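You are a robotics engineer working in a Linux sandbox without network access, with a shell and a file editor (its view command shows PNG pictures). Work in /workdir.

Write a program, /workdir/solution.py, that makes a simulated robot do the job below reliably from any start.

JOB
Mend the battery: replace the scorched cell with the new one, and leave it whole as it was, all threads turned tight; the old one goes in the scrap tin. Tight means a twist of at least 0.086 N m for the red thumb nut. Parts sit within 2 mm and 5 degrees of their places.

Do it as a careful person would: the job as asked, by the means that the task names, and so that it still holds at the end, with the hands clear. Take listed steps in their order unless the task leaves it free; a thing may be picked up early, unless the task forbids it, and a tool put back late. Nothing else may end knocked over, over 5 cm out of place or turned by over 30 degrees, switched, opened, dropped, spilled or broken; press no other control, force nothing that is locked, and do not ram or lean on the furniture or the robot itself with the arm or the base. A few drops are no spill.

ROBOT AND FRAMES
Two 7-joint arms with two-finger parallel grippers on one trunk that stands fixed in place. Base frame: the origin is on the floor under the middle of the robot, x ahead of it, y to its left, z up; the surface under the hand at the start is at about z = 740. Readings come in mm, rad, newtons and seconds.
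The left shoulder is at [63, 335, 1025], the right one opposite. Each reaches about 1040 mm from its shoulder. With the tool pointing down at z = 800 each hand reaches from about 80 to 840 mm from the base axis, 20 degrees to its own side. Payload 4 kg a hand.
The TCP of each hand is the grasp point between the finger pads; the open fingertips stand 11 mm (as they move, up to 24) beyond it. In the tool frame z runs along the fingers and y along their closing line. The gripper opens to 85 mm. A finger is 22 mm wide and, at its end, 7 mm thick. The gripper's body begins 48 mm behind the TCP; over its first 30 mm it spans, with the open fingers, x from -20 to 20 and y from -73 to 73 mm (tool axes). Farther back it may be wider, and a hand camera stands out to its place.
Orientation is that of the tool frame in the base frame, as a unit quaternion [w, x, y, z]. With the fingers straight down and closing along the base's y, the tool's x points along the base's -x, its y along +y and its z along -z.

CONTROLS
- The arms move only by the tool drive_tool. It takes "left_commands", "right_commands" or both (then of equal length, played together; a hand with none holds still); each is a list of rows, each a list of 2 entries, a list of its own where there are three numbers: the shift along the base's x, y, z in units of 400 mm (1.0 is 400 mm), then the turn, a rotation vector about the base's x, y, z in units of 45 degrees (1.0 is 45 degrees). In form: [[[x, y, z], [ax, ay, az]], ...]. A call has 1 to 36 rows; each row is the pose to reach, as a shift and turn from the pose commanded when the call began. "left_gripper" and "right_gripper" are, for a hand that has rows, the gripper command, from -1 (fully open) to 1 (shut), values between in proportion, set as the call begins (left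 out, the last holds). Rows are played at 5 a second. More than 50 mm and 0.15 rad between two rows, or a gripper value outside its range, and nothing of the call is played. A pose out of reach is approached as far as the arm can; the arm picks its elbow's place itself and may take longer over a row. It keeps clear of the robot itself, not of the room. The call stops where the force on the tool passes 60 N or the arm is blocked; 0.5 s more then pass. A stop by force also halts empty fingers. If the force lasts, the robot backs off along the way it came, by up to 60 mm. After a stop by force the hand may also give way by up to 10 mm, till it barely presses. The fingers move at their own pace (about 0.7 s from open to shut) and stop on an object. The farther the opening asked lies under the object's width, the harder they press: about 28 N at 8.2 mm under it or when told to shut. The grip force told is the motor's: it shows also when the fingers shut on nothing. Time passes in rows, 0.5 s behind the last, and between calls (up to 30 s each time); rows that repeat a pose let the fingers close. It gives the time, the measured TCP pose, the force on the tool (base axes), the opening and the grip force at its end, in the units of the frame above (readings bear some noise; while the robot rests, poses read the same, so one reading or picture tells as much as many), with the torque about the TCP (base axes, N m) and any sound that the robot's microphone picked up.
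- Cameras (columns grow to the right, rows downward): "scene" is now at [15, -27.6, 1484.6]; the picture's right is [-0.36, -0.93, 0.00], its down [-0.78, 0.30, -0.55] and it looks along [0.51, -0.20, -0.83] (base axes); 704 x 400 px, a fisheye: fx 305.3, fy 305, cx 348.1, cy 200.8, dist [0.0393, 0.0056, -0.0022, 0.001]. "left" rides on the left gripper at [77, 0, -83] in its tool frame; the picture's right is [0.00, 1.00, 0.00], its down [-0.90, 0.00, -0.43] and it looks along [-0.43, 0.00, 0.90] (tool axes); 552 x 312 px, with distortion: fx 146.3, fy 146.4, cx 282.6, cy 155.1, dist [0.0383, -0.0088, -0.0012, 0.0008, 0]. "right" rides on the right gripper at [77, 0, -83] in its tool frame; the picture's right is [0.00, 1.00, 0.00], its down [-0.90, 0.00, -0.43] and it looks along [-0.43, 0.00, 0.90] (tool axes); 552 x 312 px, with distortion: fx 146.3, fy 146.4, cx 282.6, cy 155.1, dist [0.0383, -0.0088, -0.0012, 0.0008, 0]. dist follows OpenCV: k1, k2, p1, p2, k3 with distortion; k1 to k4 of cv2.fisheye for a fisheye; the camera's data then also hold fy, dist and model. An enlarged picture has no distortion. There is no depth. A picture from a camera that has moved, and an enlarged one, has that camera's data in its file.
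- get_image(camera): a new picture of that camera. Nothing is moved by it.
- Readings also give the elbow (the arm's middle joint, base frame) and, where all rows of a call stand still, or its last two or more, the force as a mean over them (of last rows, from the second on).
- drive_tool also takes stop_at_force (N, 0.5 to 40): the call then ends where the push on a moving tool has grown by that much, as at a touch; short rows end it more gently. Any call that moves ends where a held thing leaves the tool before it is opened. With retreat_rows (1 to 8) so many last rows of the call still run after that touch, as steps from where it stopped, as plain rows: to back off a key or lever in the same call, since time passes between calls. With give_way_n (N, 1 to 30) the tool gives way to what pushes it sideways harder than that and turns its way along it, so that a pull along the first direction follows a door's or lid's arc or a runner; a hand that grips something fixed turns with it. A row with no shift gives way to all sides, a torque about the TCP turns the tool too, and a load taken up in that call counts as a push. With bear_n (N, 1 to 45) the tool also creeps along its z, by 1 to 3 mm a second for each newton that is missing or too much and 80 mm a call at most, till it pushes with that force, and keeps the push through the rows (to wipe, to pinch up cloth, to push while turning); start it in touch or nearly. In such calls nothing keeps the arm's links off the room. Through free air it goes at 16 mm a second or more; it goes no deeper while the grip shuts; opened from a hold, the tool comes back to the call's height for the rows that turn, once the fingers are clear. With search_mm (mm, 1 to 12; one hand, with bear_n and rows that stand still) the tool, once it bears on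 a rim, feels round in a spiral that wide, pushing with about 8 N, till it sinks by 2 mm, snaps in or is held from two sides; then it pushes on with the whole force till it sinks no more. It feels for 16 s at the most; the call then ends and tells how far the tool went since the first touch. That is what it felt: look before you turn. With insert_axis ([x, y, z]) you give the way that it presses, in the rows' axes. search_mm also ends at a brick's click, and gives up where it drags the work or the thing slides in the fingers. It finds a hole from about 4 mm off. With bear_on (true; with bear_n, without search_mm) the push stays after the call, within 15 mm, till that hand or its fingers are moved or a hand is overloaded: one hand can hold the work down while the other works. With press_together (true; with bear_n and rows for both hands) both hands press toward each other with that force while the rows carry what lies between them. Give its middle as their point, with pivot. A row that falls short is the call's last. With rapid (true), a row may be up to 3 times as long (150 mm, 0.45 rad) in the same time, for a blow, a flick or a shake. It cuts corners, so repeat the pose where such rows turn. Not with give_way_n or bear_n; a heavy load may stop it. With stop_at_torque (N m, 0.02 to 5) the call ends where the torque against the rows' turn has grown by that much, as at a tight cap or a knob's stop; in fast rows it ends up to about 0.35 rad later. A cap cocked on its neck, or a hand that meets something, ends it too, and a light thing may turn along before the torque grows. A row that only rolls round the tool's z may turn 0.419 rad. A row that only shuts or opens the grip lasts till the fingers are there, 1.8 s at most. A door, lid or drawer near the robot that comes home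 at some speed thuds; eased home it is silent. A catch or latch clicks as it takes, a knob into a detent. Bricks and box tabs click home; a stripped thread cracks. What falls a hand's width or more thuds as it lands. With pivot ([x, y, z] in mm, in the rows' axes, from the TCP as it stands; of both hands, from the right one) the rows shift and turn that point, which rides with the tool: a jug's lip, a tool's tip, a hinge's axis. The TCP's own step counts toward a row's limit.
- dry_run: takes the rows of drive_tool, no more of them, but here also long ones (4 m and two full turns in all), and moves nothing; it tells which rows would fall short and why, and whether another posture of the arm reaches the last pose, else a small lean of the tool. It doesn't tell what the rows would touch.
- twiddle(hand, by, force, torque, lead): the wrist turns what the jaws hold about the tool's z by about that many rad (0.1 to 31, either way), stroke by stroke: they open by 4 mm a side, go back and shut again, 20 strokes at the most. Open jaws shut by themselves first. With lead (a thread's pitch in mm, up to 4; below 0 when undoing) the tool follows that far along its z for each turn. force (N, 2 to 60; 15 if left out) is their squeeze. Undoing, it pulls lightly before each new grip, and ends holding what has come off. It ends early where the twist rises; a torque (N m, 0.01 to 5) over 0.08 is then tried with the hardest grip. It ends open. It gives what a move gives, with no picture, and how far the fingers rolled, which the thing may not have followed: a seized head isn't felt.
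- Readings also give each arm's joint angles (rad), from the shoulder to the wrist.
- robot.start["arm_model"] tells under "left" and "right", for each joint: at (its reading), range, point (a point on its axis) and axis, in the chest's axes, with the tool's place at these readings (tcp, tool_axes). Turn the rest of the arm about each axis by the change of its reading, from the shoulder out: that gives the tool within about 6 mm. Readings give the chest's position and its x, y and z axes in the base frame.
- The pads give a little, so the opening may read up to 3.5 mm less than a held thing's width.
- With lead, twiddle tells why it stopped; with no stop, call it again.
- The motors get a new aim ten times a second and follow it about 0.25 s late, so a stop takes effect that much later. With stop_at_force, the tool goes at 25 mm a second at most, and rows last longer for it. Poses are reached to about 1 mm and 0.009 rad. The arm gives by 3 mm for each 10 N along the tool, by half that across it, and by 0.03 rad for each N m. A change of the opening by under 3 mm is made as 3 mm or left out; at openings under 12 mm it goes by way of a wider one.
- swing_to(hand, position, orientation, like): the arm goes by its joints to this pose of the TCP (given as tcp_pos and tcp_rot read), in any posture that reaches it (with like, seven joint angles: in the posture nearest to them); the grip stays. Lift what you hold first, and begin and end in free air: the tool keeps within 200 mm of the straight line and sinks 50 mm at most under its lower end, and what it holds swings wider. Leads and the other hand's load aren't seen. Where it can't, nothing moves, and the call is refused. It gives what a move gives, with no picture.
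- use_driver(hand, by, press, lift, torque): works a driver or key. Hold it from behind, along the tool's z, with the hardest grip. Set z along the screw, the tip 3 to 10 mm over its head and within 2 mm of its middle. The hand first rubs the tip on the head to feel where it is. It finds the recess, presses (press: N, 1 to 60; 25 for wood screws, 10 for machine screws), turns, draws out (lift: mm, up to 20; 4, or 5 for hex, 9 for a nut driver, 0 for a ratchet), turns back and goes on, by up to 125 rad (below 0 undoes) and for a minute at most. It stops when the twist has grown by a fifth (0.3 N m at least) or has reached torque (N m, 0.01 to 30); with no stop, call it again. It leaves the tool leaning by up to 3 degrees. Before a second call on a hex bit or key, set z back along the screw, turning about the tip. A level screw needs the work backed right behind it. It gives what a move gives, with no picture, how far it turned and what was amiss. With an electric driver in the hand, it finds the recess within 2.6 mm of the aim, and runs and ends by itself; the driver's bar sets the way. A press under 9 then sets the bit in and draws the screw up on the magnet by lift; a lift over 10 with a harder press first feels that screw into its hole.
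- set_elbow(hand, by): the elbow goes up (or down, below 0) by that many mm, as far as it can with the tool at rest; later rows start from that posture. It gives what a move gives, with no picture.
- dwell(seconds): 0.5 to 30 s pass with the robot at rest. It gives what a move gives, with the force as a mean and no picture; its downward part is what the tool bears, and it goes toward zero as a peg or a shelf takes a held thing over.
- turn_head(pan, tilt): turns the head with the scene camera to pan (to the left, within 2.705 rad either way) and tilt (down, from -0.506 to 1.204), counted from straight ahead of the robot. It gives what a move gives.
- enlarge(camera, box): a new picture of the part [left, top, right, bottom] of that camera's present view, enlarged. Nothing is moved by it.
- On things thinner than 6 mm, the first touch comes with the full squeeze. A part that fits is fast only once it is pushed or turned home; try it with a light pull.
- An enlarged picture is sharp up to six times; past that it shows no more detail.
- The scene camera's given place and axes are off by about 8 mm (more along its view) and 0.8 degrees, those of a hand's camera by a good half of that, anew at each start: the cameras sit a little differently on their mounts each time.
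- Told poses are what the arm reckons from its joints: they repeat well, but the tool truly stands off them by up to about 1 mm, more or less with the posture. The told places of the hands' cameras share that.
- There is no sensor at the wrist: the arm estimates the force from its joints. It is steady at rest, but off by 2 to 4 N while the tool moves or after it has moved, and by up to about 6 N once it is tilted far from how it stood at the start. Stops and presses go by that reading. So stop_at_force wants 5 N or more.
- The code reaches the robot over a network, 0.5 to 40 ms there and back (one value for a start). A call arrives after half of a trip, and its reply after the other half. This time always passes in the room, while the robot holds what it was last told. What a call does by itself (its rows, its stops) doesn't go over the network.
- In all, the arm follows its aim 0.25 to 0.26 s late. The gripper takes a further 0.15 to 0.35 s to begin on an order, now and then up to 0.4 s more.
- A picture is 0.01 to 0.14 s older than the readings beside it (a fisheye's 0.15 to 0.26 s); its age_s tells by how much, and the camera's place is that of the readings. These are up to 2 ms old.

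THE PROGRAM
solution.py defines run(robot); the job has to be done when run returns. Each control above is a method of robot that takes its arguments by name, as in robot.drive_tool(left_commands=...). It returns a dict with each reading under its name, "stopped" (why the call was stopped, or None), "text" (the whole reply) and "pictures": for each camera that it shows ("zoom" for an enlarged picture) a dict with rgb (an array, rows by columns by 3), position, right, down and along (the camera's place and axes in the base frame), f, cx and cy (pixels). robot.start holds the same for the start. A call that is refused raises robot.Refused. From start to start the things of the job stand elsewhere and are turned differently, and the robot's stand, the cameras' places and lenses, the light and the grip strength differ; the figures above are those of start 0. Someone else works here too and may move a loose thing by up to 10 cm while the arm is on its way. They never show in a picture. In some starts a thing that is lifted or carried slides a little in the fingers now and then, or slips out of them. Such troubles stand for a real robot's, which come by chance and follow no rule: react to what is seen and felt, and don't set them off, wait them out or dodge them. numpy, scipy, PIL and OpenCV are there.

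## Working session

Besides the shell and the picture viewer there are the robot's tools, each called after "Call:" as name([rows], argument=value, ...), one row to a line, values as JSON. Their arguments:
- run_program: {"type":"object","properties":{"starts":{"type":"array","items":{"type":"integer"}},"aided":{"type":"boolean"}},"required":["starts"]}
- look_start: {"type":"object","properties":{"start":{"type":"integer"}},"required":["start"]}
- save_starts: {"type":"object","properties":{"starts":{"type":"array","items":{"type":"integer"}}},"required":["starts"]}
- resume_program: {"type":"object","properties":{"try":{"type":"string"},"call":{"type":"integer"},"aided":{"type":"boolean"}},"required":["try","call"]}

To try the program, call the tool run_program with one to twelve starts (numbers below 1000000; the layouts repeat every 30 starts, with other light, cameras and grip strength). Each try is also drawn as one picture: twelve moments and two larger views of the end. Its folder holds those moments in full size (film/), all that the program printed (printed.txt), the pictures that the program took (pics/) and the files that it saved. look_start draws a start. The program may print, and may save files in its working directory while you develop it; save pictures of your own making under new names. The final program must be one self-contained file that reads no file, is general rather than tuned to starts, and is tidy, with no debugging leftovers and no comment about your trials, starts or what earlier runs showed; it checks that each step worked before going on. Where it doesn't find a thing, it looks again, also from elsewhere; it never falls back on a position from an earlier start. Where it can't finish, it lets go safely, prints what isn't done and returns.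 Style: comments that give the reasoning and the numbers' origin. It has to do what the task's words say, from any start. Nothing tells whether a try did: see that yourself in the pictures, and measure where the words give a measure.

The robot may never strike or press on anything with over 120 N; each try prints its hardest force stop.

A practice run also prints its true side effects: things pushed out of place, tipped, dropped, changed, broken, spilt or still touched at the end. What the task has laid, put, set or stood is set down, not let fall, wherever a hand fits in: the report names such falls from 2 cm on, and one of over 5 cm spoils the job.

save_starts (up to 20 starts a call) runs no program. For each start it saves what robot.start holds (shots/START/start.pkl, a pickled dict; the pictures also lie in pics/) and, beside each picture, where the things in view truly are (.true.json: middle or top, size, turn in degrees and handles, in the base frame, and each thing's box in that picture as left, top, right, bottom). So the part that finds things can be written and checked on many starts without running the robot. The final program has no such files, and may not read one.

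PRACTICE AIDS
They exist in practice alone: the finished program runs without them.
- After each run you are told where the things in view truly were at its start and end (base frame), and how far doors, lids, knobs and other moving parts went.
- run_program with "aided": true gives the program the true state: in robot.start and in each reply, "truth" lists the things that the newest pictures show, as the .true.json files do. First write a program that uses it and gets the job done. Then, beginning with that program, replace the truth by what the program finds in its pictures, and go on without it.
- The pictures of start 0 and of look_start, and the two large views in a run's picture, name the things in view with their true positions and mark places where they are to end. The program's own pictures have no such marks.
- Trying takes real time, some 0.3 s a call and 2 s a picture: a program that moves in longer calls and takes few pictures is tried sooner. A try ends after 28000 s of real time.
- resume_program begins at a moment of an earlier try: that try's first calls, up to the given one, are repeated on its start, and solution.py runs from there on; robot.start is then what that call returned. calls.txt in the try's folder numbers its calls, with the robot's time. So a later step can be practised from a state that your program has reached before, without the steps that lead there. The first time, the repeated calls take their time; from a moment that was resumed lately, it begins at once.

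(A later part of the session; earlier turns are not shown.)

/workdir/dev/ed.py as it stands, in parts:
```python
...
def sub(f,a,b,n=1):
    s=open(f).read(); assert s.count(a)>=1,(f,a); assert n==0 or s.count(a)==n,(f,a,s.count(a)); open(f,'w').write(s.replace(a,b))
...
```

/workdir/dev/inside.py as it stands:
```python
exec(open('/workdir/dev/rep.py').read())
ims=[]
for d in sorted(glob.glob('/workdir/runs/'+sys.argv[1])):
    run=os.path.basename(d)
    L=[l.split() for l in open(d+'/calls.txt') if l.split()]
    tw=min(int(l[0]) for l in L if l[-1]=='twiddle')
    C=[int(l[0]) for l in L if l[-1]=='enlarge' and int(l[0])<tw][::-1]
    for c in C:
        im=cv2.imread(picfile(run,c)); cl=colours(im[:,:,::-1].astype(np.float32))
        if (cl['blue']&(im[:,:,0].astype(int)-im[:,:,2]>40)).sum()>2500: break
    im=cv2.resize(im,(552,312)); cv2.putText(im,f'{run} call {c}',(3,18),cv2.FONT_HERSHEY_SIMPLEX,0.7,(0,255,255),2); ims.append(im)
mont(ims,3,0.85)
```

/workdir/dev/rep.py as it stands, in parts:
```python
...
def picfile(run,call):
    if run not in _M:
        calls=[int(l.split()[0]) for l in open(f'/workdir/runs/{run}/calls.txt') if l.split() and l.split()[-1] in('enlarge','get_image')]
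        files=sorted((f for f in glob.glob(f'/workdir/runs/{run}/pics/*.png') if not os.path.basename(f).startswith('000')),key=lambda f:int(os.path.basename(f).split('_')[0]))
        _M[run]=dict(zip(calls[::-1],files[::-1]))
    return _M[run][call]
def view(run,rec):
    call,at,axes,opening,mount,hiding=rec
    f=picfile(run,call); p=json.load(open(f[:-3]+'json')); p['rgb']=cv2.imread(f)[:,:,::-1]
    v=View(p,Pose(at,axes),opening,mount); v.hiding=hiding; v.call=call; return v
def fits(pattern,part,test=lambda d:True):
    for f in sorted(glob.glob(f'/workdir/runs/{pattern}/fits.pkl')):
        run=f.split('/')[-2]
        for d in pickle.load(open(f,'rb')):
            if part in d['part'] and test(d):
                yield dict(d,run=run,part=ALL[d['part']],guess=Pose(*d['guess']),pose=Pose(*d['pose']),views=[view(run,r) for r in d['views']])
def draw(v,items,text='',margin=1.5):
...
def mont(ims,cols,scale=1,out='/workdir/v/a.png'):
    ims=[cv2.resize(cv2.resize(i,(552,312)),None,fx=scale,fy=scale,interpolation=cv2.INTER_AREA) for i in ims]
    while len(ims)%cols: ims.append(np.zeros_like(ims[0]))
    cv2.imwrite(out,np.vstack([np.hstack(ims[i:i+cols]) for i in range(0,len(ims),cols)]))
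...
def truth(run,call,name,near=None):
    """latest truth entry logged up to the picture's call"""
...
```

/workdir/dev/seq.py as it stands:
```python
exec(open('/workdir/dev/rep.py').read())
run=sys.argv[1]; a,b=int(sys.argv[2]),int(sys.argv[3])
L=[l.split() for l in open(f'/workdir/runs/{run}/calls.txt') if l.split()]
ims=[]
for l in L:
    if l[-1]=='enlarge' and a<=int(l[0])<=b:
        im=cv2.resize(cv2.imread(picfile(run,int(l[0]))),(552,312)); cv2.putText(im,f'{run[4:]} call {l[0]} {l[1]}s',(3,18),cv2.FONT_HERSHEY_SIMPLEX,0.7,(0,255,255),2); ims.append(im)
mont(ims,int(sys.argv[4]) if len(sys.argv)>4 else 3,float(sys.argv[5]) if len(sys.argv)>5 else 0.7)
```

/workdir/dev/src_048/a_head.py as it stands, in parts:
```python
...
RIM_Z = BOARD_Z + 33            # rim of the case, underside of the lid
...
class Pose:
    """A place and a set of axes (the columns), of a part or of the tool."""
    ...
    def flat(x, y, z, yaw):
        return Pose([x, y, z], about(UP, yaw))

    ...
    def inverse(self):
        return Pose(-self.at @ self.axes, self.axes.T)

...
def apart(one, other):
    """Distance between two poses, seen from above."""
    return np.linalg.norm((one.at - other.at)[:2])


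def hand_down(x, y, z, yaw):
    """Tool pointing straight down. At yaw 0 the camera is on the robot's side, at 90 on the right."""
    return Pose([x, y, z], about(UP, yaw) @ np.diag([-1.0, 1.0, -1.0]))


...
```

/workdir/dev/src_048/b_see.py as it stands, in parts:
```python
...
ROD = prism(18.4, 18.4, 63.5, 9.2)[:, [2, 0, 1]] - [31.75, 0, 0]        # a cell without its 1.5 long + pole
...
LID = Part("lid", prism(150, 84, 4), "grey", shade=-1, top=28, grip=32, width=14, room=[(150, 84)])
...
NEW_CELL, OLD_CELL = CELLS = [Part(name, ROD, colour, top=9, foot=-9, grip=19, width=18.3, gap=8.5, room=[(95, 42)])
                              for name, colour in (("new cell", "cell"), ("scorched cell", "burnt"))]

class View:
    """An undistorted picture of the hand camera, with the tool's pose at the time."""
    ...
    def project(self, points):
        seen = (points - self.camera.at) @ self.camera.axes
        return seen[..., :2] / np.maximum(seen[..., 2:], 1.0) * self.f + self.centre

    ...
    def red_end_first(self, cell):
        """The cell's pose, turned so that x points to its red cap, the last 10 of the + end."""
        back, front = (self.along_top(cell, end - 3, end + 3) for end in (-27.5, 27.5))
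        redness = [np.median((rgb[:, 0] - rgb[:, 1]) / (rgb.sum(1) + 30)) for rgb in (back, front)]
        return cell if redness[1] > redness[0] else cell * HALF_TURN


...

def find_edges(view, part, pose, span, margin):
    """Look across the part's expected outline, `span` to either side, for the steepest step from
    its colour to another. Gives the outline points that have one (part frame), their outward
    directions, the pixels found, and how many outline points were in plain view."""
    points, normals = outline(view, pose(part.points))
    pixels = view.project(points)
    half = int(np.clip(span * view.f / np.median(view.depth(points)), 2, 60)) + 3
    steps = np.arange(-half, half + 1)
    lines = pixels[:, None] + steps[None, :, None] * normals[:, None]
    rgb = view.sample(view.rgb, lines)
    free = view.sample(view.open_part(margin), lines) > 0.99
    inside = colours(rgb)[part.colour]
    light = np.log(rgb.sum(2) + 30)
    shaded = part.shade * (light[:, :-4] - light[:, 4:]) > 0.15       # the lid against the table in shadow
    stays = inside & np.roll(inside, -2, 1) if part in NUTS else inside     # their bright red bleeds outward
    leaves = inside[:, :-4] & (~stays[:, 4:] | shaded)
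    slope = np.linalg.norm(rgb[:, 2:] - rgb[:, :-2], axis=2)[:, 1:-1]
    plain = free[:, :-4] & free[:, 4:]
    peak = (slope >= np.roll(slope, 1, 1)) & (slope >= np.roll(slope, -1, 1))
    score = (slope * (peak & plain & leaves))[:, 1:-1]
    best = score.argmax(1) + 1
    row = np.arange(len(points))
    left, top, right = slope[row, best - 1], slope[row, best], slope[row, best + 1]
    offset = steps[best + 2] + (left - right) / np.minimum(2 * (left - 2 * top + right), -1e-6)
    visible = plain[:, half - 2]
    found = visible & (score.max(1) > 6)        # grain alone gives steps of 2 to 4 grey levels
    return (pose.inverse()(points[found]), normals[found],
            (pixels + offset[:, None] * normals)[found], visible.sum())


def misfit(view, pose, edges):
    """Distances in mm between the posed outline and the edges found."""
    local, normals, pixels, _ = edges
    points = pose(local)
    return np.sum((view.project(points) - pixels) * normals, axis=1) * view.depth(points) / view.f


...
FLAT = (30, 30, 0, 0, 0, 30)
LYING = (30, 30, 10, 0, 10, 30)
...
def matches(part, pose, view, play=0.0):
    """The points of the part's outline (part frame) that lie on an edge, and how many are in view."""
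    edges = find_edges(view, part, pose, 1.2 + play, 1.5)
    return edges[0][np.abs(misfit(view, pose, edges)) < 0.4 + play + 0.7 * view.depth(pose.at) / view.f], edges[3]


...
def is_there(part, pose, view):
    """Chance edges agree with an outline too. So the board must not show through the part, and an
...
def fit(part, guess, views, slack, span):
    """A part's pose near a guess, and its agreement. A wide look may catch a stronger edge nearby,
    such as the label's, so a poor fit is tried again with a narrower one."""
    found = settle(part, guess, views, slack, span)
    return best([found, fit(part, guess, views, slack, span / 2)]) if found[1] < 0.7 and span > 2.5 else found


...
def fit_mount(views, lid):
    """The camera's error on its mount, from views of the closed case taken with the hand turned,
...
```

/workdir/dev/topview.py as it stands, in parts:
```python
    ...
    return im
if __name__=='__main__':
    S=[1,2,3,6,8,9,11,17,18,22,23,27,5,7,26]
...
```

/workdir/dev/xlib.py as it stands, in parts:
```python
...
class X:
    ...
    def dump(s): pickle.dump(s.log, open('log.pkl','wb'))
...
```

```bash
cd /workdir && sed -i 's/^mont(ims,3,0.85)/mont(ims,4,0.6)/' dev/inside.py && python3 dev/inside.py '050_*' && cp v/a.png v/b.png && python3 dev/seq.py 050_start190 308 410 5 0.47; cat dev/cellerr2.py
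```

```text
exec(open('/workdir/dev/rep.py').read())
import pickle
C=[]
for name,tn in(('new cell','cell'),):
  allf=list(fits('0[34][0-9]_*',name))
  for i,d in enumerate(allf):
    if len(d['views'])!=2 or d['q']<.35 or i==0: continue
    first=allf[i-1]
    if first['run']!=d['run'] or first['views'][0].call!=d['views'][0].call: continue
    t=truth(d['run'],d['views'][1].call,tn,d['pose'].at)
    if t is None or np.linalg.norm(t[:2]-d['pose'].at[:2])>8: continue
    nx=allf[i+1] if i+1<len(allf) and allf[i+1]['run']==d['run'] and allf[i+1]['views'][0].tool.at[2]<800 and np.linalg.norm(allf[i+1]['pose'].at[:2]-t[:2])<5 else None
    C.append((d['run'],first['guess'],d['views'],t,nx and nx['views']))
print(len(C))
_outline=outline
def make(mode):
    def out(view,points):
        p,n=_outline(view,points)
        if mode:
            c=points.mean(0); ax=np.linalg.svd(points-c)[2][0]
            r=p-c; al=r@ax; rad=r-al[:,None]*ax
            keep=~((np.abs(al)>31.5)&(rad[:,2]<-3)&(np.abs(np.sum(n*((view.project(c+ax)-view.project(c))/np.linalg.norm(view.project(c+ax)-view.project(c))),1))>0.3))
            p,n=p[keep],n[keep]
        return p,n
    return out
for mode in (0,1):
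    outline=make(mode); E=[]
    for run,g,vs,t,cv in C:
        p,q=fit(NEW_CELL,g,vs[:1],FLAT,12); p,q=fit(NEW_CELL,p,vs,LYING,8)
        p=vs[0].red_end_first(p); ax=p.axes[:2,0]
        s=np.sign(vs[0].tool.axes[:2,0]@ax)
        e=[(p.at[:2]-t[:2])@ax+.75,p.at[2]-t[2],q,s,np.nan,np.nan]
        if cv:
            pp=p*Pose.flat(.75,0,0,0); c,q2=fit(NEW_CELL,pp,cv,FLAT,4); e[4]=(c.at[:2]-t[:2])@ax+.75; e[5]=np.sign(cv[0].tool.axes[:2,0]@ax)
        E.append(e)
    E=np.array(E)
    for s in(1,-1):
        e=E[E[:,3]==s]; c=E[E[:,5]==s]
        print('mode',mode,'red near' if s>0 else 'red far',len(e),'along %.2f sd %.2f [%.1f %.1f]'%(e[:,0].mean(),e[:,0].std(),e[:,0].min(),e[:,0].max()),'z %.2f sd %.2f'%(e[:,1].mean(),e[:,1].std()),'q min %.2f med %.2f'%(e[:,2].min(),np.median(e[:,2])),'| close',len(c),'%.2f sd %.2f'%(c[:,4].mean(),c[:,4].std()))
```

View /workdir/v/b.png

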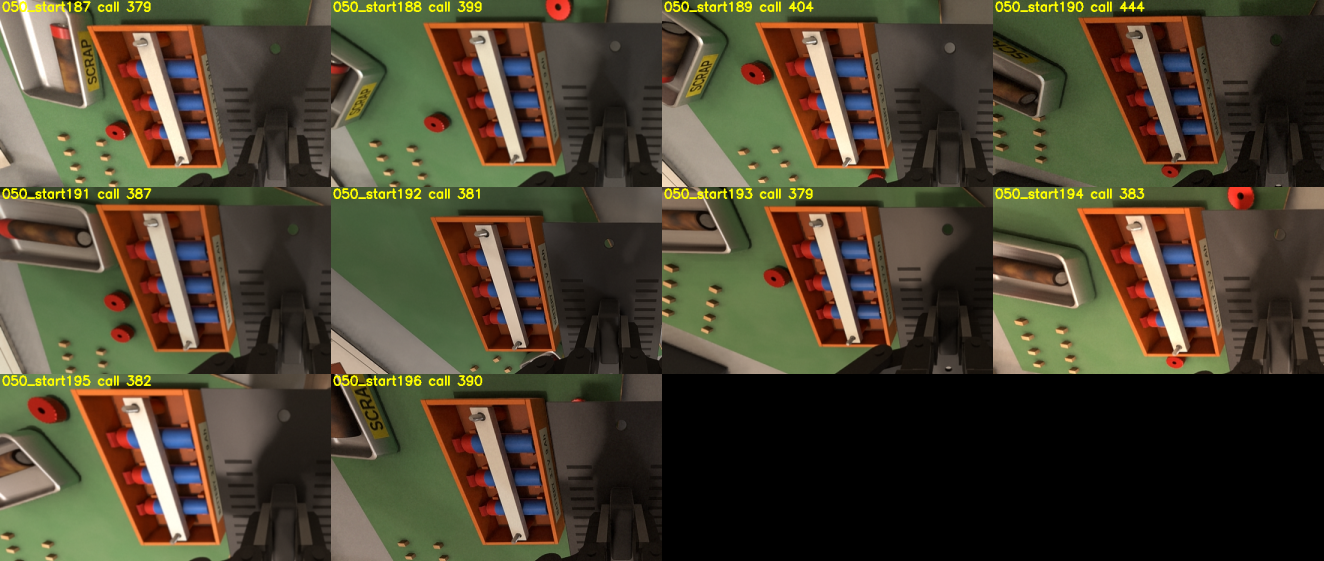

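View /workdir/v/a.png

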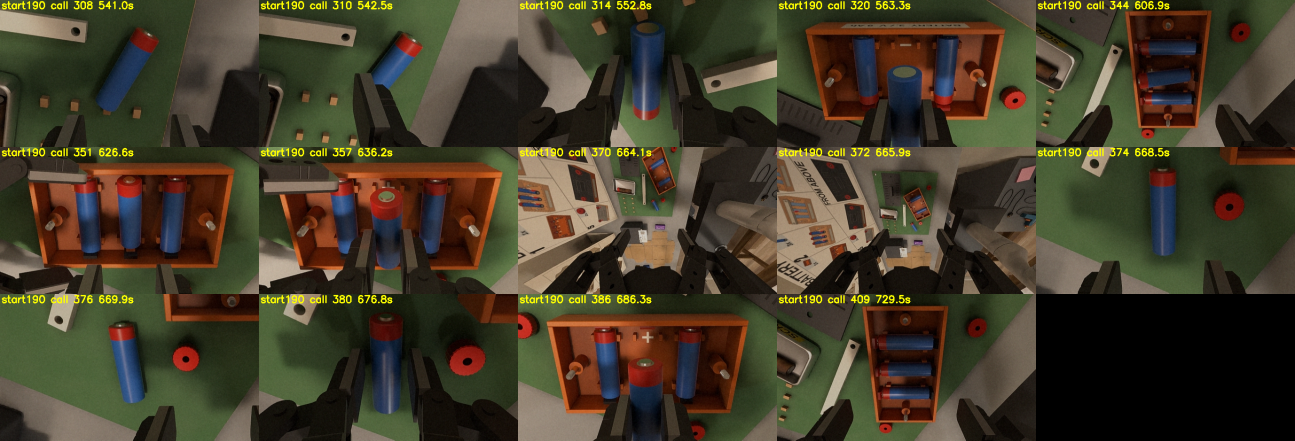

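```bash
cd /workdir && cat dev/rep.py | head -60; cat runs/050_start190/pics/$(ls runs/050_start190/pics | grep json | sed -n 60p); ls runs/050_start190/pics | sed -n 1,6p
```

```text
import pickle, sys, time, glob, json, re, os
for _f in sorted(glob.glob('/workdir/src/[a-c]_*.py')): exec(open(_f).read())
np.set_printoptions(precision=2,suppress=True,linewidth=200)
ALL={p.name:p for p in (BOARD,CASE,STUD,TIN,LID,BAR,*NUTS,*CELLS)}
_M={}
def picfile(run,call):
    if run not in _M:
        calls=[int(l.split()[0]) for l in open(f'/workdir/runs/{run}/calls.txt') if l.split() and l.split()[-1] in('enlarge','get_image')]
        files=sorted((f for f in glob.glob(f'/workdir/runs/{run}/pics/*.png') if not os.path.basename(f).startswith('000')),key=lambda f:int(os.path.basename(f).split('_')[0]))
        _M[run]=dict(zip(calls[::-1],files[::-1]))
    return _M[run][call]
def view(run,rec):
    call,at,axes,opening,mount,hiding=rec
    f=picfile(run,call); p=json.load(open(f[:-3]+'json')); p['rgb']=cv2.imread(f)[:,:,::-1]
    v=View(p,Pose(at,axes),opening,mount); v.hiding=hiding; v.call=call; return v
def fits(pattern,part,test=lambda d:True):
    for f in sorted(glob.glob(f'/workdir/runs/{pattern}/fits.pkl')):
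        run=f.split('/')[-2]
        for d in pickle.load(open(f,'rb')):
            if part in d['part'] and test(d):
                yield dict(d,run=run,part=ALL[d['part']],guess=Pose(*d['guess']),pose=Pose(*d['pose']),views=[view(run,r) for r in d['views']])
def draw(v,items,text='',margin=1.5):
    im=v.rgb[:,:,::-1].clip(0,255).astype(np.uint8).copy()
    m=v.open_part(margin); cs,_=cv2.findContours((m<.5).astype(np.uint8),cv2.RETR_LIST,cv2.CHAIN_APPROX_NONE); cv2.drawContours(im,cs,-1,(255,0,255),1)
    for part,pose in items:
        e=find_edges(v,part,pose,1.2,margin)
        for u in v.project(outline(v,pose(part.points))[0]): cv2.circle(im,tuple(int(a) for a in u.round()),1,(255,255,0),-1)
        for u in e[2]: cv2.circle(im,tuple(int(a) for a in u.round()),1,(0,255,255),-1)
    cv2.putText(im,text,(3,16),cv2.FONT_HERSHEY_SIMPLEX,0.55,(0,255,255),1)
    return im
def mont(ims,cols,scale=1,out='/workdir/v/a.png'):
    ims=[cv2.resize(cv2.resize(i,(552,312)),None,fx=scale,fy=scale,interpolation=cv2.INTER_AREA) for i in ims]
    while len(ims)%cols: ims.append(np.zeros_like(ims[0]))
    cv2.imwrite(out,np.vstack([np.hstack(ims[i:i+cols]) for i in range(0,len(ims),cols)]))
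def show(F,cols=3,scale=0.85):
    mont([draw(d['views'][0],[(d['part'],d['pose'])],'%s %d q%.2f'%(d['run'],d['views'][0].call,d['q'])) for d in F],cols,scale)
_T={}
def truth(run,call,name,near=None):
    """latest truth entry logged up to the picture's call"""
    if run not in _T:
        rows=[];T=None;n=0
        for l in open(f'/workdir/runs/{run}/log.txt'):
            if l.startswith('     T '): rows.append([None,[e.split() for e in l[7:].strip().split('; ') if e]])
            m=re.match(r' *(\d+) \d+s ',l) or re.match(r' +fit .*?\[(?:\d+, )*(\d+)\]',l)
            if m:
                for r in rows[::-1]:
                    if r[0] is not None: break
                    r[0]=int(m.group(1))
        _T[run]=rows
    best=None
    for n,es in _T[run]:
        if n is None or n>call: break
        c=[np.array([float(e[1]),float(e[2]),float(e[3]),float(e[4][1:]),float(e[5][1:])]) for e in es if e[0]==name]
        if c: best=min(c,key=lambda a:0 if near is None else np.linalg.norm(a[:2]-near[:2]))
    return best
def view_at(run,call):
    """a view rebuilt from the log alone"""
    f=picfile(run,call); p=json.load(open(f[:-3]+'json')); p['rgb']=cv2.imread(f)[:,:,::-1]
    cam=Pose(p['position'],np.array([p[k] for k in('right','down','along')]).T)
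    st=pickle.load(open(sorted(glob.glob(f'/workdir/runs/{run}/state*.pkl'),key=os.path.getmtime)[-1],'rb'))
{"position": [467.1, -564.5, 939.7], "right": [-0.893, -0.4501, 0.0019], "down": [-0.4064, 0.808, 0.4266], "along": [-0.1935, 0.3801, -0.9045], "f": 306.2, "cx": 278.2, "cy": 175.5, "age_s": 0.033}000_left.json
000_left.png
000_right.json
000_right.png
000_scene.json
000_scene.png
```

```bash
cd /workdir && cat > dev/cellset.py <<'EOF'
# data set of the new cell's two locating views and the close one, with the truth
exec(open('/workdir/dev/rep.py').read())
C=[]
allf=list(fits('0[34][0-9]_*','new cell'))
for i,d in enumerate(allf):
    if len(d['views'])!=2 or d['q']<.35 or i==0: continue
    first=allf[i-1]
    if first['run']!=d['run'] or first['views'][0].call!=d['views'][0].call: continue
    t=truth(d['run'],d['views'][1].call,'cell',d['pose'].at)
    if t is None or np.linalg.norm(t[:2]-d['pose'].at[:2])>8: continue
    nx=allf[i+1] if i+1<len(allf) and allf[i+1]['run']==d['run'] and allf[i+1]['views'][0].tool.at[2]<800 and np.linalg.norm(allf[i+1]['pose'].at[:2]-t[:2])<5 else None
    if nx: C.append((d['run'],first['guess'],d['views']+nx['views'],t[:3]))
print('dev',len(C))
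def raw(run,call,opening,mount):
    f=picfile(run,call); p=json.load(open(f[:-3]+'json')); p['rgb']=cv2.imread(f)[:,:,::-1]
    y=np.array(p['right']); z=0.9*np.array(p['along'])-0.43*np.array(p['down']); z/=np.linalg.norm(z); z=np.array([0,0,-1.]) if z[2]<-.995 else z
    y=y-z*(y@z); y/=np.linalg.norm(y); ax=np.array([np.cross(y,z),y,z]).T
    v=View(p,Pose(np.array(p['position'])-ax@[77,0,-83],ax),opening,mount); v.call=call; return v
def true_of(start,name):
    for f in glob.glob(f'/workdir/shots/{start%30}/pics/*.true.json'):
        J=json.load(open(f)); J=J if isinstance(J,list) else next(v for v in J.values() if isinstance(v,list))
        for t in J:
            if t['name']==name: return t
for d in sorted(glob.glob('/workdir/runs/03[89]_*')+glob.glob('/workdir/runs/048_*')+glob.glob('/workdir/runs/050_*')):
    run=os.path.basename(d); start=int(run.split('start')[1])
    tc,tk=true_of(start,'cell'),true_of(start,'battery case')
    if not tc or not tk: print('no truth',run); continue
    L=[l.split() for l in open(d+'/calls.txt') if l.split()]
    E=[int(l[0]) for l in L if l[-1]=='enlarge']
    vs=[raw(run,c,85,np.zeros(6)) for c in E[2:7]]
    g,q=fit(LID,Pose.flat(*tk['centre'][:2],RIM_Z,tk['yaw']),vs[:1],FLAT,14); mount,lid,err=fit_mount(vs,g)
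    sw=[int(l[0]) for l in L if l[-1]=='swing_to']; T=np.array(tc['centre'],float)
    for k,c in enumerate(E):
        if c<sw[1]: continue
        v=raw(run,c,26.8,mount)
        if v.tool.at[2]<800 and np.linalg.norm(v.tool.at[:2]-T[:2])<8:
            C.append((run,Pose.flat(*T[:2]+[1.5,-1.5],759,tc['yaw']+2),[raw(run,E[k-2],40,mount),raw(run,E[k-1],40,mount),v],T)); break
    else: print('moved?',run)
pickle.dump([(r,(g.at,g.axes),[dict(v.__dict__,told=(v.told.at,v.told.axes),tool=(v.tool.at,v.tool.axes),camera=(v.camera.at,v.camera.axes)) for v in vs],t) for r,g,vs,t in C],open('/tmp/cellset.pkl','wb'))
print(len(C))
EOF
ls shots | head -40 | tr '\n' ' '; time python3 dev/cellset.py
```

```text
0 1 10 11 12 13 14 15 16 17 18 19 2 20 21 22 23 24 25 26 27 28 29 3 4 5 6 7 8 9 dev 84
moved? 048_start181
moved? 050_start190
moved? 050_start191
122
real	1m20.330s
user	1m47.957s
sys	0m7.766s
```

```bash
cd /workdir && cat > dev/celleval.py <<'EOF'
src=open('/workdir/dev/cellset.py').read()
exec(open('/workdir/dev/rep.py').read()); exec(src[src.index('def raw'):src.index("for d in sorted(glob")])
C=[]
for r,g,vs,t in pickle.load(open('/tmp/cellset.pkl','rb')):
    V=[]
    for d in vs:
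        v=View.__new__(View); v.__dict__.update(d); v.told,v.tool,v.camera=(Pose(*d[k]) for k in('told','tool','camera')); V.append(v)
    C.append((r,Pose(*g),V,t))
run='050_start190'; E=[int(l.split()[0]) for l in open(f'/workdir/runs/{run}/calls.txt') if l.split() and l.split()[-1]=='enlarge']; tk=true_of(190,'battery case')
vs=[raw(run,c,85,np.zeros(6)) for c in E[2:7]]; g,q=fit(LID,Pose.flat(*tk['centre'][:2],RIM_Z,tk['yaw']),vs[:1],FLAT,14); mount,_,_=fit_mount(vs,g)
V190=[raw(run,308,40,mount),raw(run,310,40,mount),raw(run,314,26.8,mount)]; t=V190[2].tool
G190=Pose.flat(*t.at[:2],759,t.yaw); print('190 tool',t.at,t.yaw)
_outline=outline
def make(mode):
    def out(view,points):
        p,n=_outline(view,points)
        if mode:
            c=points.mean(0); ax=np.linalg.svd(points-c)[2][0]
            r=p-c; al=r@ax; rad=r-al[:,None]*ax; u=view.project(c+ax)-view.project(c)
            keep=~((np.abs(al)>31.5)&(rad[:,2]<-3)&(np.abs(n@u)/np.linalg.norm(u)>0.3))
            p,n=p[keep],n[keep]
        return p,n
    return out
def est(g,vs):
    p,q=fit(NEW_CELL,g,vs[:1],FLAT,12); p,q=fit(NEW_CELL,p,vs[:2],LYING,8); p=vs[0].red_end_first(p)
    h=Pose.flat(.75,0,0,0); p=p*h
    out=[p]+[fit(NEW_CELL,p,v,s,4)[0]*h for v,s in((vs,LYING),(vs[::2],LYING),(vs[2:],FLAT),(vs[2:],LYING))]
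    return out
names=['two','three','first+close','close flat','close lying']
if __name__=='__main__':
  for mode in (0,1):
    outline=make(mode); R=[];S=[]
    for run,g,vs,t in C:
        o=est(g,vs); ax=o[0].axes[:2,0]; S.append(np.sign(vs[2].tool.axes[:2,0]@ax))
        R.append([[(p.at[:2]-t[:2])@ax,p.at[2]-t[2]] for p in o])
    R=np.array(R);S=np.array(S); o=est(G190,V190)
    for k,n in enumerate(names):
        print(mode,'%-12s'%n,' | '.join('%s n%d %.2f sd %.2f [%.1f %.1f] z %.2f sd %.2f'%('near' if s>0 else 'far',len(e),e[:,0].mean(),e[:,0].std(),e[:,0].min(),e[:,0].max(),e[:,1].mean(),e[:,1].std()) for s in(1,-1) for e in[R[S==s,k]]),'| 190: %.1f z %.1f'%((o[k].at-G190.at)@o[0].axes[:,0],o[k].at[2]))
EOF
time python3 dev/celleval.py
```

```text
190 tool [ 546.55 -332.54  771.1 ] 157.90813493511726
0 two          near n88 1.17 sd 5.72 [-18.3 29.1] z 2.96 sd 17.00 | far n34 -1.90 sd 11.41 [-60.5 17.8] z 8.11 sd 27.80 | 190: 6.7 z 757.7
0 three        near n88 1.22 sd 6.82 [-25.3 39.6] z 3.53 sd 19.73 | far n34 -1.49 sd 11.59 [-60.7 19.3] z 9.80 sd 28.16 | 190: 9.1 z 759.0
0 first+close  near n88 1.14 sd 5.84 [-24.6 26.4] z 5.23 sd 21.98 | far n34 -1.06 sd 11.46 [-59.9 17.1] z 8.55 sd 27.89 | 190: 9.1 z 759.0
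0 close flat   near n88 1.58 sd 6.05 [-17.9 29.7] z 2.97 sd 17.00 | far n34 -1.17 sd 11.48 [-59.9 18.6] z 8.02 sd 27.67 | 190: 10.2 z 757.9
0 close lying  near n88 0.96 sd 5.80 [-17.5 29.7] z 3.34 sd 18.62 | far n34 -1.62 sd 11.58 [-59.9 18.6] z 8.68 sd 28.88 | 190: 9.4 z 758.6
1 two          near n88 0.89 sd 5.04 [-21.9 20.8] z 0.90 sd 5.44 | far n34 -1.23 sd 10.41 [-60.5 2.8] z 4.45 sd 16.93 | 190: 8.9 z 759.0
1 three        near n88 0.88 sd 5.18 [-22.1 20.6] z 1.31 sd 5.03 | far n34 -1.24 sd 10.49 [-60.7 3.6] z 6.20 sd 17.66 | 190: 8.9 z 758.9
1 first+close  near n88 0.68 sd 5.03 [-22.9 19.1] z 1.56 sd 5.42 | far n34 -0.72 sd 10.39 [-59.9 3.6] z 4.79 sd 17.22 | 190: 9.2 z 759.1
1 close flat   near n88 1.24 sd 5.42 [-21.6 21.4] z 0.90 sd 5.45 | far n34 -1.01 sd 10.43 [-59.9 8.2] z 4.35 sd 16.70 | 190: 8.4 z 759.0
1 close lying  near n88 -0.21 sd 5.43 [-22.0 21.4] z 1.12 sd 6.88 | far n34 -1.25 sd 10.44 [-59.9 3.6] z 4.76 sd 18.15 | 190: 9.6 z 758.5
real	1m41.256s
user	1m41.037s
sys	0m1.104s
```

```bash
cd /workdir && python3 - <<'EOF'
s=open('dev/cellset.py').read()
a,b=s.index('def raw'),s.index('def true_of')
s=s[:a]+'''_IN={}
def told(run,call):
    f=picfile(run,call); p=json.load(open(f[:-3]+'json')); p['file']=f
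    return p,Pose(p['position'],np.array([p[k] for k in('right','down','along')]).T)
def raw(run,call,opening,mount):
    if run not in _IN:
        E=[int(l.split()[0]) for l in open(f'/workdir/runs/{run}/calls.txt') if l.split() and l.split()[-1]=='enlarge']
        a,b=told(run,E[3])[1],told(run,E[6])[1]
        _IN[run]=hand_down(*((a.at+b.at)/2)[:2],845,0).inverse()*b
    p,cam=told(run,call); p['rgb']=cv2.imread(p['file'])[:,:,::-1]
    v=View(p,cam*_IN[run].inverse(),opening,mount); v.call=call; return v
'''+s[b:]
s=s.replace("mount,lid,err=fit_mount(vs,g)","mount,lid,err=fit_mount(vs,g)\n    if err>0.3: print('bad mount',run,err); continue")
s=s.replace("np.linalg.norm(v.tool.at[:2]-T[:2])<8:","np.linalg.norm(v.tool.at[:2]-T[:2])<12:")
s=s.replace("C.append((run,Pose.flat(*T[:2]+[1.5,-1.5],759,tc['yaw']+2)","C.append((run,Pose.flat(*T[:2]+[1.5,-1.5],759,v.tool.yaw+2)")
open('dev/cellset.py','w').write(s)
s=open('dev/celleval.py').read()
s=s.replace("src.index('def raw')","src.index('_IN={}')")
s=s.replace("R=np.array(R);","print([(C[i][0],np.round(r[0],1).tolist()) for i,r in enumerate(R) if abs(r[0][0])>2.2]); R=np.array(R);")
open('dev/celleval.py','w').write(s)
EOF
python3 dev/cellset.py && python3 dev/celleval.py
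```

```text
dev 84
moved? 048_start181
moved? 050_start191
123
190 tool [ 541.34 -330.82  776.79] 158.00832940369781
[('033_start128', [-2.3, -0.1]), ('034_start131', [2.2, 0.5]), ('036_start145', [2.3, 1.0]), ('036_start146', [-2.2, -0.1]), ('038_start158', [18.2, -13.2]), ('038_start162', [2.3, 0.1]), ('039_start170', [-13.5, 22.6]), ('039_start171', [-2.8, 0.1]), ('039_start172', [2.8, 0.7]), ('048_start177', [3.4, 12.4]), ('048_start179', [-21.7, 135.2]), ('048_start180', [-2.3, 1.4]), ('048_start185', [26.1, 13.2]), ('050_start188', [59.3, 142.6])]
0 two          near n101 1.25 sd 7.14 [-21.7 59.3] z 3.35 sd 19.50 | far n22 -0.23 sd 1.62 [-2.8 3.4] z 0.57 sd 2.67 | 190: 1.1 z 757.6
0 three        near n101 1.22 sd 7.02 [-21.7 58.4] z 3.15 sd 19.33 | far n22 0.63 sd 1.26 [-1.8 4.1] z 0.65 sd 2.75 | 190: 3.7 z 759.1
0 first+close  near n101 1.06 sd 7.54 [-21.2 63.3] z 3.59 sd 19.75 | far n22 0.64 sd 1.26 [-1.7 4.1] z 0.51 sd 2.63 | 190: 3.8 z 759.2
0 close flat   near n101 1.31 sd 7.20 [-21.0 59.9] z 3.36 sd 19.54 | far n22 0.45 sd 1.36 [-2.1 4.1] z 0.58 sd 2.66 | 190: 5.0 z 757.9
0 close lying  near n101 0.39 sd 7.32 [-21.0 59.9] z 2.92 sd 19.62 | far n22 0.35 sd 1.33 [-2.6 4.1] z 0.70 sd 2.72 | 190: 3.9 z 759.0
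[('034_start131', [2.2, 0.5]), ('036_start145', [2.3, 1.0]), ('038_start158', [22.3, -0.7]), ('038_start162', [2.3, 0.1]), ('039_start170', [-13.5, 22.6]), ('039_start172', [2.8, 0.7]), ('048_start177', [3.4, 12.4]), ('048_start179', [24.7, -0.3]), ('050_start188', [51.3, 111.2])]
1 two          near n100 1.59 sd 6.16 [-13.5 51.3] z 1.75 sd 11.24 | far n23 0.73 sd 1.14 [-1.4 3.4] z 0.65 sd 2.59 | 190: 3.4 z 759.0
1 three        near n100 1.42 sd 6.22 [-16.2 53.7] z 1.58 sd 12.16 | far n23 0.76 sd 1.27 [-1.4 4.1] z 0.63 sd 2.69 | 190: 3.6 z 759.0
1 first+close  near n100 1.40 sd 6.43 [-9.5 53.7] z 2.17 sd 12.34 | far n23 0.83 sd 1.25 [-0.9 4.1] z 0.61 sd 2.55 | 190: 3.8 z 759.2
1 close flat   near n100 1.67 sd 6.29 [-12.7 52.0] z 1.74 sd 11.23 | far n23 0.18 sd 1.34 [-2.3 4.1] z 0.65 sd 2.59 | 190: 3.4 z 759.0
1 close lying  near n100 0.27 sd 6.71 [-14.7 52.0] z 1.40 sd 11.54 | far n23 0.54 sd 1.29 [-2.4 4.1] z 0.63 sd 2.66 | 190: 4.1 z 759.0
```

```bash
cd /workdir && sed -i "s/^run='050_start190'/C=[c for c in C if c[0] not in ('038_start158','039_start170','048_start177','048_start179','048_start185','050_start188')]\nrun='050_start190'/" dev/celleval.py && python3 dev/celleval.py
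```

```text
190 tool [ 541.34 -330.82  776.79] 158.00832940369781
[('033_start128', [-2.3, -0.1]), ('034_start131', [2.2, 0.5]), ('036_start145', [2.3, 1.0]), ('036_start146', [-2.2, -0.1]), ('038_start162', [2.3, 0.1]), ('039_start171', [-2.8, 0.1]), ('039_start172', [2.8, 0.7]), ('048_start180', [-2.3, 1.4])]
0 two          near n96 0.60 sd 0.99 [-2.3 2.8] z 0.40 sd 0.62 | far n21 -0.41 sd 1.45 [-2.8 2.3] z 0.00 sd 0.70 | 190: 1.1 z 757.6
0 three        near n96 0.50 sd 0.83 [-2.6 2.6] z 0.34 sd 0.55 | far n21 0.47 sd 1.03 [-1.8 3.0] z 0.05 sd 0.39 | 190: 3.7 z 759.1
0 first+close  near n96 0.29 sd 1.12 [-4.6 2.2] z 0.60 sd 0.77 | far n21 0.47 sd 1.03 [-1.7 3.0] z -0.06 sd 0.40 | 190: 3.8 z 759.2
0 close flat   near n96 0.62 sd 0.97 [-1.4 2.7] z 0.40 sd 0.62 | far n21 0.27 sd 1.12 [-2.1 3.0] z 0.02 sd 0.67 | 190: 5.0 z 757.9
0 close lying  near n96 -0.33 sd 1.40 [-5.6 3.3] z -0.06 sd 0.83 | far n21 0.17 sd 1.07 [-2.6 3.0] z 0.14 sd 0.96 | 190: 3.9 z 759.0
[('034_start131', [2.2, 0.5]), ('036_start145', [2.3, 1.0]), ('038_start162', [2.3, 0.1]), ('039_start172', [2.8, 0.7])]
1 two          near n95 0.79 sd 0.83 [-1.3 2.8] z 0.42 sd 0.63 | far n22 0.61 sd 1.02 [-1.4 2.3] z 0.11 sd 0.67 | 190: 3.4 z 759.0
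1 three        near n95 0.70 sd 0.79 [-1.2 2.8] z 0.35 sd 0.56 | far n22 0.61 sd 1.07 [-1.4 3.0] z 0.06 sd 0.40 | 190: 3.6 z 759.0
1 first+close  near n95 0.54 sd 0.82 [-1.8 2.4] z 0.52 sd 0.89 | far n22 0.68 sd 1.05 [-0.9 3.0] z 0.07 sd 0.39 | 190: 3.8 z 759.2
1 close flat   near n95 0.83 sd 1.05 [-1.7 2.9] z 0.41 sd 0.63 | far n22 0.00 sd 1.07 [-2.3 3.0] z 0.11 sd 0.67 | 190: 3.4 z 759.0
1 close lying  near n95 -0.60 sd 1.94 [-14.7 3.2] z -0.15 sd 1.15 | far n22 0.38 sd 1.06 [-2.4 3.0] z 0.10 sd 0.91 | 190: 4.1 z 759.0
```

```bash
cd /workdir && python3 - <<'EOF'
exec(open('dev/ed.py').read())
sub(B,'''    visible = plain[:, half - 2]
    found = visible & (score.max(1) > 6)        # grain alone gives steps of 2 to 4 grey levels
    return (pose.inverse()(points[found]), normals[found],
            (pixels + offset[:, None] * normals)[found], visible.sum())
''','''    local, visible = pose.inverse()(points), plain[:, half - 2]
    if part in CELLS:       # the lower rim of an end lies in the cell's own shadow, and shows no true edge
        visible = visible & ((np.abs(local[:, 0]) < ROD[:, 0].max() - 0.25) | (local[:, 2] > -3))
    found = visible & (score.max(1) > 6)        # grain alone gives steps of 2 to 4 grey levels
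    return local[found], normals[found], (pixels + offset[:, None] * normals)[found], visible.sum()
''')
EOF
cat > dev/cellcmp.py <<'EOF'
exec(open('/workdir/dev/rep.py').read())
new=find_edges
s=open('/workdir/dev/src_048/b_see.py').read(); exec(s[s.index('def find_edges'):s.index('def misfit')]); old=find_edges
rows=[]
for d in fits('0[234][0-9]_*','cell'):
    r=[]
    for find_edges in (old,new):
        part=d['part']; p,q=fit(part,d['guess'],d['views'],d['slack'],d['span']); v=d['views'][0]
        pp=v.red_end_first(p)*Pose.flat(.75,0,0,0) if len(d['views'])==2 else p
        r.append((q,is_there(part,pp,v),p))
    t=truth(d['run'],d['views'][-1].call,'cell' if part is NEW_CELL else 'old',r[0][2].at)
    real=t is not None and np.linalg.norm(t[:2]-r[0][2].at[:2])<8
    kind='two' if len(d['views'])==2 else 'close' if v.tool.at[2]<815 else 'one'
    rows.append((part.name,kind,real,r[0][0],r[1][0],r[0][1],r[1][1],apart(r[0][2],r[1][2]),d['run'],v.call))
for name in('new cell','scorched cell'):
  for kind in('one','two','close'):
    for real in(True,False):
        R=[r for r in rows if r[:3]==(name,kind,real)]
        if R: print(name,kind,'real' if real else 'other',len(R),'passes old',sum(r[3]>.35 and r[5] for r in R),'new',sum(r[4]>.35 and r[6] for r in R),'q med %.2f %.2f'%(np.median([r[3] for r in R]),np.median([r[4] for r in R])),'changed',[(r[8],r[9],round(r[3],2),round(r[4],2),int(r[5]),int(r[6]),round(r[7],1)) for r in R if kind!='one' and ((r[3]>.35 and r[5])!=(r[4]>.35 and r[6]) or real and r[7]>3)])
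EOF
time python3 dev/cellcmp.py | sed 's/np.float64//g'
cat > /tmp/d.py <<'EOF'
__name__='x'
exec(open('/workdir/dev/celleval.py').read())
R=[]
for run,g,vs,t in C:
    p=est(g,vs)[0]; R.append((p.at[:2]-t[:2])@p.axes[:2,0])
print('along %.2f sd %.2f [%.1f %.1f]'%(np.mean(R),np.std(R),min(R),max(R)))
p=est(G190,V190)[0]; c=[c for c in C if c[0]=='039_start171'][0]; p2=est(c[1],c[2])[0]; h=Pose.flat(-.75,0,0,0)
mont([draw(V190[0],[(NEW_CELL,p*h)]),draw(V190[1],[(NEW_CELL,p*h)]),draw(c[2][0],[(NEW_CELL,p2*h)]),draw(c[2][1],[(NEW_CELL,p2*h)])],2,0.9)
EOF
python3 /tmp/d.py
```

```text
new cell one real 379 passes old 270 new 264 q med 0.82 0.92 changed []
new cell one other 184 passes old 4 new 2 q med 0.14 0.13 changed []
new cell two real 327 passes old 271 new 264 q med 0.81 0.91 changed [('022_start12', 315, (0.78), (0.86), 1, 1, (4.4)), ('022_start12', 336, (0.78), (0.88), 1, 1, (3.9)), ('026_start0', 308, (0.76), (0.85), 1, 1, (3.2)), ('026_start21', 341, (0.69), (0.77), 1, 1, (3.5)), ('029_start11', 366, (0.29), (0.21), 1, 1, (5.0)), ('029_start11', 375, (0.19), (0.35), 1, 1, (7.4)), ('029_start11', 390, (0.21), (0.23), 1, 1, (4.4)), ('029_start11', 464, (0.25), (0.21), 1, 1, (3.4)), ('029_start11', 468, (0.2), (0.21), 1, 1, (6.2)), ('029_start11', 476, (0.21), (0.23), 1, 0, (8.5)), ('029_start11', 500, (0.23), (0.27), 0, 1, (5.9)), ('029_start11', 528, (0.24), (0.27), 1, 1, (4.7)), ('029_start11', 570, (0.29), (0.3), 1, 1, (5.2)), ('029_start11', 575, (0.26), (0.26), 1, 1, (4.7)), ('029_start11', 604, (0.19), (0.21), 1, 1, (4.7)), ('029_start11', 624, (0.36), (0.34), 1, 1, (0.1)), ('029_start11', 636, (0.25), (0.23), 1, 1, (13.0)), ('029_start11', 646, (0.21), (0.19), 1, 1, (3.3)), ('029_start11', 650, (0.28), (0.28), 1, 1, (5.7)), ('029_start11', 680, (0.24), (0.26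), 1, 1, (3.3)), ('029_start4', 484, (0.21), (0.17), 1, 1, (5.6)), ('029_start4', 489, (0.26), (0.11), 1, 0, (10.3)), ('029_start4', 499, (0.2), (0.24), 1, 1, (9.2)), ('029_start4', 511, (0.22), (0.18), 1, 1, (5.9)), ('029_start4', 532, (0.25), (0.25), 1, 1, (4.3)), ('029_start4', 583, (0.21), (0.2), 1, 1, (4.7)), ('029_start4', 614, (0.29), (0.3), 1, 0, (4.2)), ('029_start4', 618, (0.38), (0.33), 1, 1, (0.3)), ('029_start4', 622, (0.38), (0.28), 1, 1, (0.3)), ('029_start4', 632, (0.17), (0.23), 1, 1, (4.0)), ('029_start4', 685, (0.23), (0.22), 1, 1, (10.4)), ('029_start4', 689, (0.31), (0.34), 1, 0, (6.1)), ('029_start4', 693, (0.39), (0.3), 1, 1, (0.1)), ('029_start4', 697, (0.38), (0.28), 1, 1, (0.4)), ('029_start4', 711, (0.17), (0.18), 1, 1, (6.2)), ('029_start4', 735, (0.22), (0.19), 1, 1, (4.4)), ('029_start4', 791, (0.2), (0.23), 1, 1, (6.8)), ('029_start4', 799, (0.39), (0.28), 1, 1, (0.5)), ('029_start4', 803, (0.38), (0.31), 1, 1, (0.2)), ('029_start4', 831, (0.23), (0.24), 1, 1, (5.1)), ('029_start4', 845, (0.22), (0.19), 1, 1, (4.6)), ('029_start8', 371, (0.73), (0.85), 1, 1, (3.6)), ('033_start120', 32, (0.8), (0.9), 1, 1, (3.5)), ('033_start128', 307, (0.75), (0.86), 1, 1, (3.5)), ('034_start120', 309, (0.8), (0.88), 1, 1, (4.1)), ('034_start136', 237, (0.83), (0.93), 1, 0, (3.4)), ('036_start146', 309, (0.8), (0.86), 1, 1, (3.6)), ('037_start150', 28, (0.7), (0.81), 1, 1, (3.3)), ('037_start150', 308, (0.74), (0.85), 1, 1, (3.5)), ('040_start171', 309, (0.75), (0.84), 1, 1, (3.5))]
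new cell two other 83 passes old 1 new 1 q med 0.29 0.26 changed []
new cell close real 104 passes old 102 new 102 q med 0.78 0.85 changed []
new cell close other 1 passes old 0 new 0 q med 0.17 0.19 changed []
scorched cell one real 11 passes old 7 new 7 q med 0.60 0.70 changed []
scorched cell one other 55 passes old 3 new 12 q med 0.31 0.34 changed []
scorched cell two real 7 passes old 7 new 7 q med 0.68 0.70 changed []
scorched cell two other 46 passes old 2 new 1 q med 0.26 0.28 changed [('029_start5', 628, (0.4), (0.42), 1, 0, (3.1))]
scorched cell close real 1 passes old 1 new 1 q med 0.48 0.61 changed []
190 tool [ 541.34 -330.82  776.79] 158.00832940369781
along 0.75 sd 0.87 [-1.4 2.8]
real	5m7.129s
user	5m3.926s
sys	0m2.216s
```

View /workdir/v/a.png

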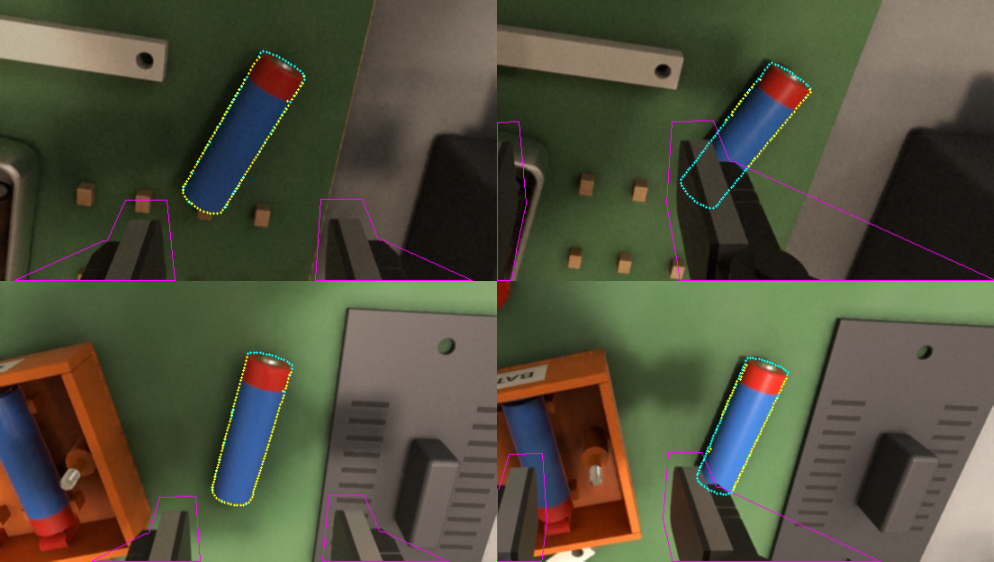

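```bash
cd /workdir && cat > /tmp/d.py <<'EOF'
exec(open('/workdir/dev/rep.py').read())
ims=[]
for d in fits('034_start136','new cell',lambda d:len(d['views'])==2 and d['views'][0][0]==237):
    p,q=fit(NEW_CELL,d['guess'],d['views'],d['slack'],d['span']); v=d['views'][0]; pp=v.red_end_first(p)*Pose.flat(.75,0,0,0)
    print(p.at,q,truth(d['run'],239,'cell'),[np.sort(matches(NEW_CELL,x,v)[0][:,0])[[0,1,2,3,4,-5,-4,-3,-2,-1]] for x in(p,pp)])
    ims+=[draw(w,[(NEW_CELL,p)]) for w in d['views']]
mont(ims,2,0.8)
n=[]
for d in fits('03[3-7]_*','new cell',lambda d:len(d['views'])==2 and d['q']>.5):
    p,q=fit(NEW_CELL,d['guess'],d['views'],d['slack'],d['span']); v=d['views'][0]; pp=v.red_end_first(p)*Pose.flat(.75,0,0,0)
    n.append([int(np.sum(np.abs(matches(NEW_CELL,x,v)[0][:,0])>29.25)) for x in (p,pp,p*Pose.flat(8,0,0,0),p*Pose.flat(-8,0,0,0))])
for c in np.array(n).T: print(np.bincount(c))
EOF
python3 /tmp/d.py
```

```text
[ 530.12 -453.87  757.64] 0.9312169312169312 [ 529. -454.  759.  164.   11.] [array([-29.8 , -28.37, -26.93, -25.5 , -24.07,  27.55,  28.16,  28.98,  29.6 ,  30.41]), array([-29.8 , -28.37, -26.93, -25.5 , -24.07,  26.73,  27.5 ,  28.16,  28.94,  29.6 ])]
[ 0  0  0  1  0  0  0  0  0  0  0  0  0  0  0  0  0  1  2  7 23 34 13 10  2  2  0  0  0  0  0  1]
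[ 0  0  1  0  0  0  1  1  3  2  5  5  5  9 12  5  7  5  9  5  7  5  2  3  3  1]
[ 0  0  0  3 14 41 29  7  0  2]
[ 0  0  4 15 33 33 11]
```

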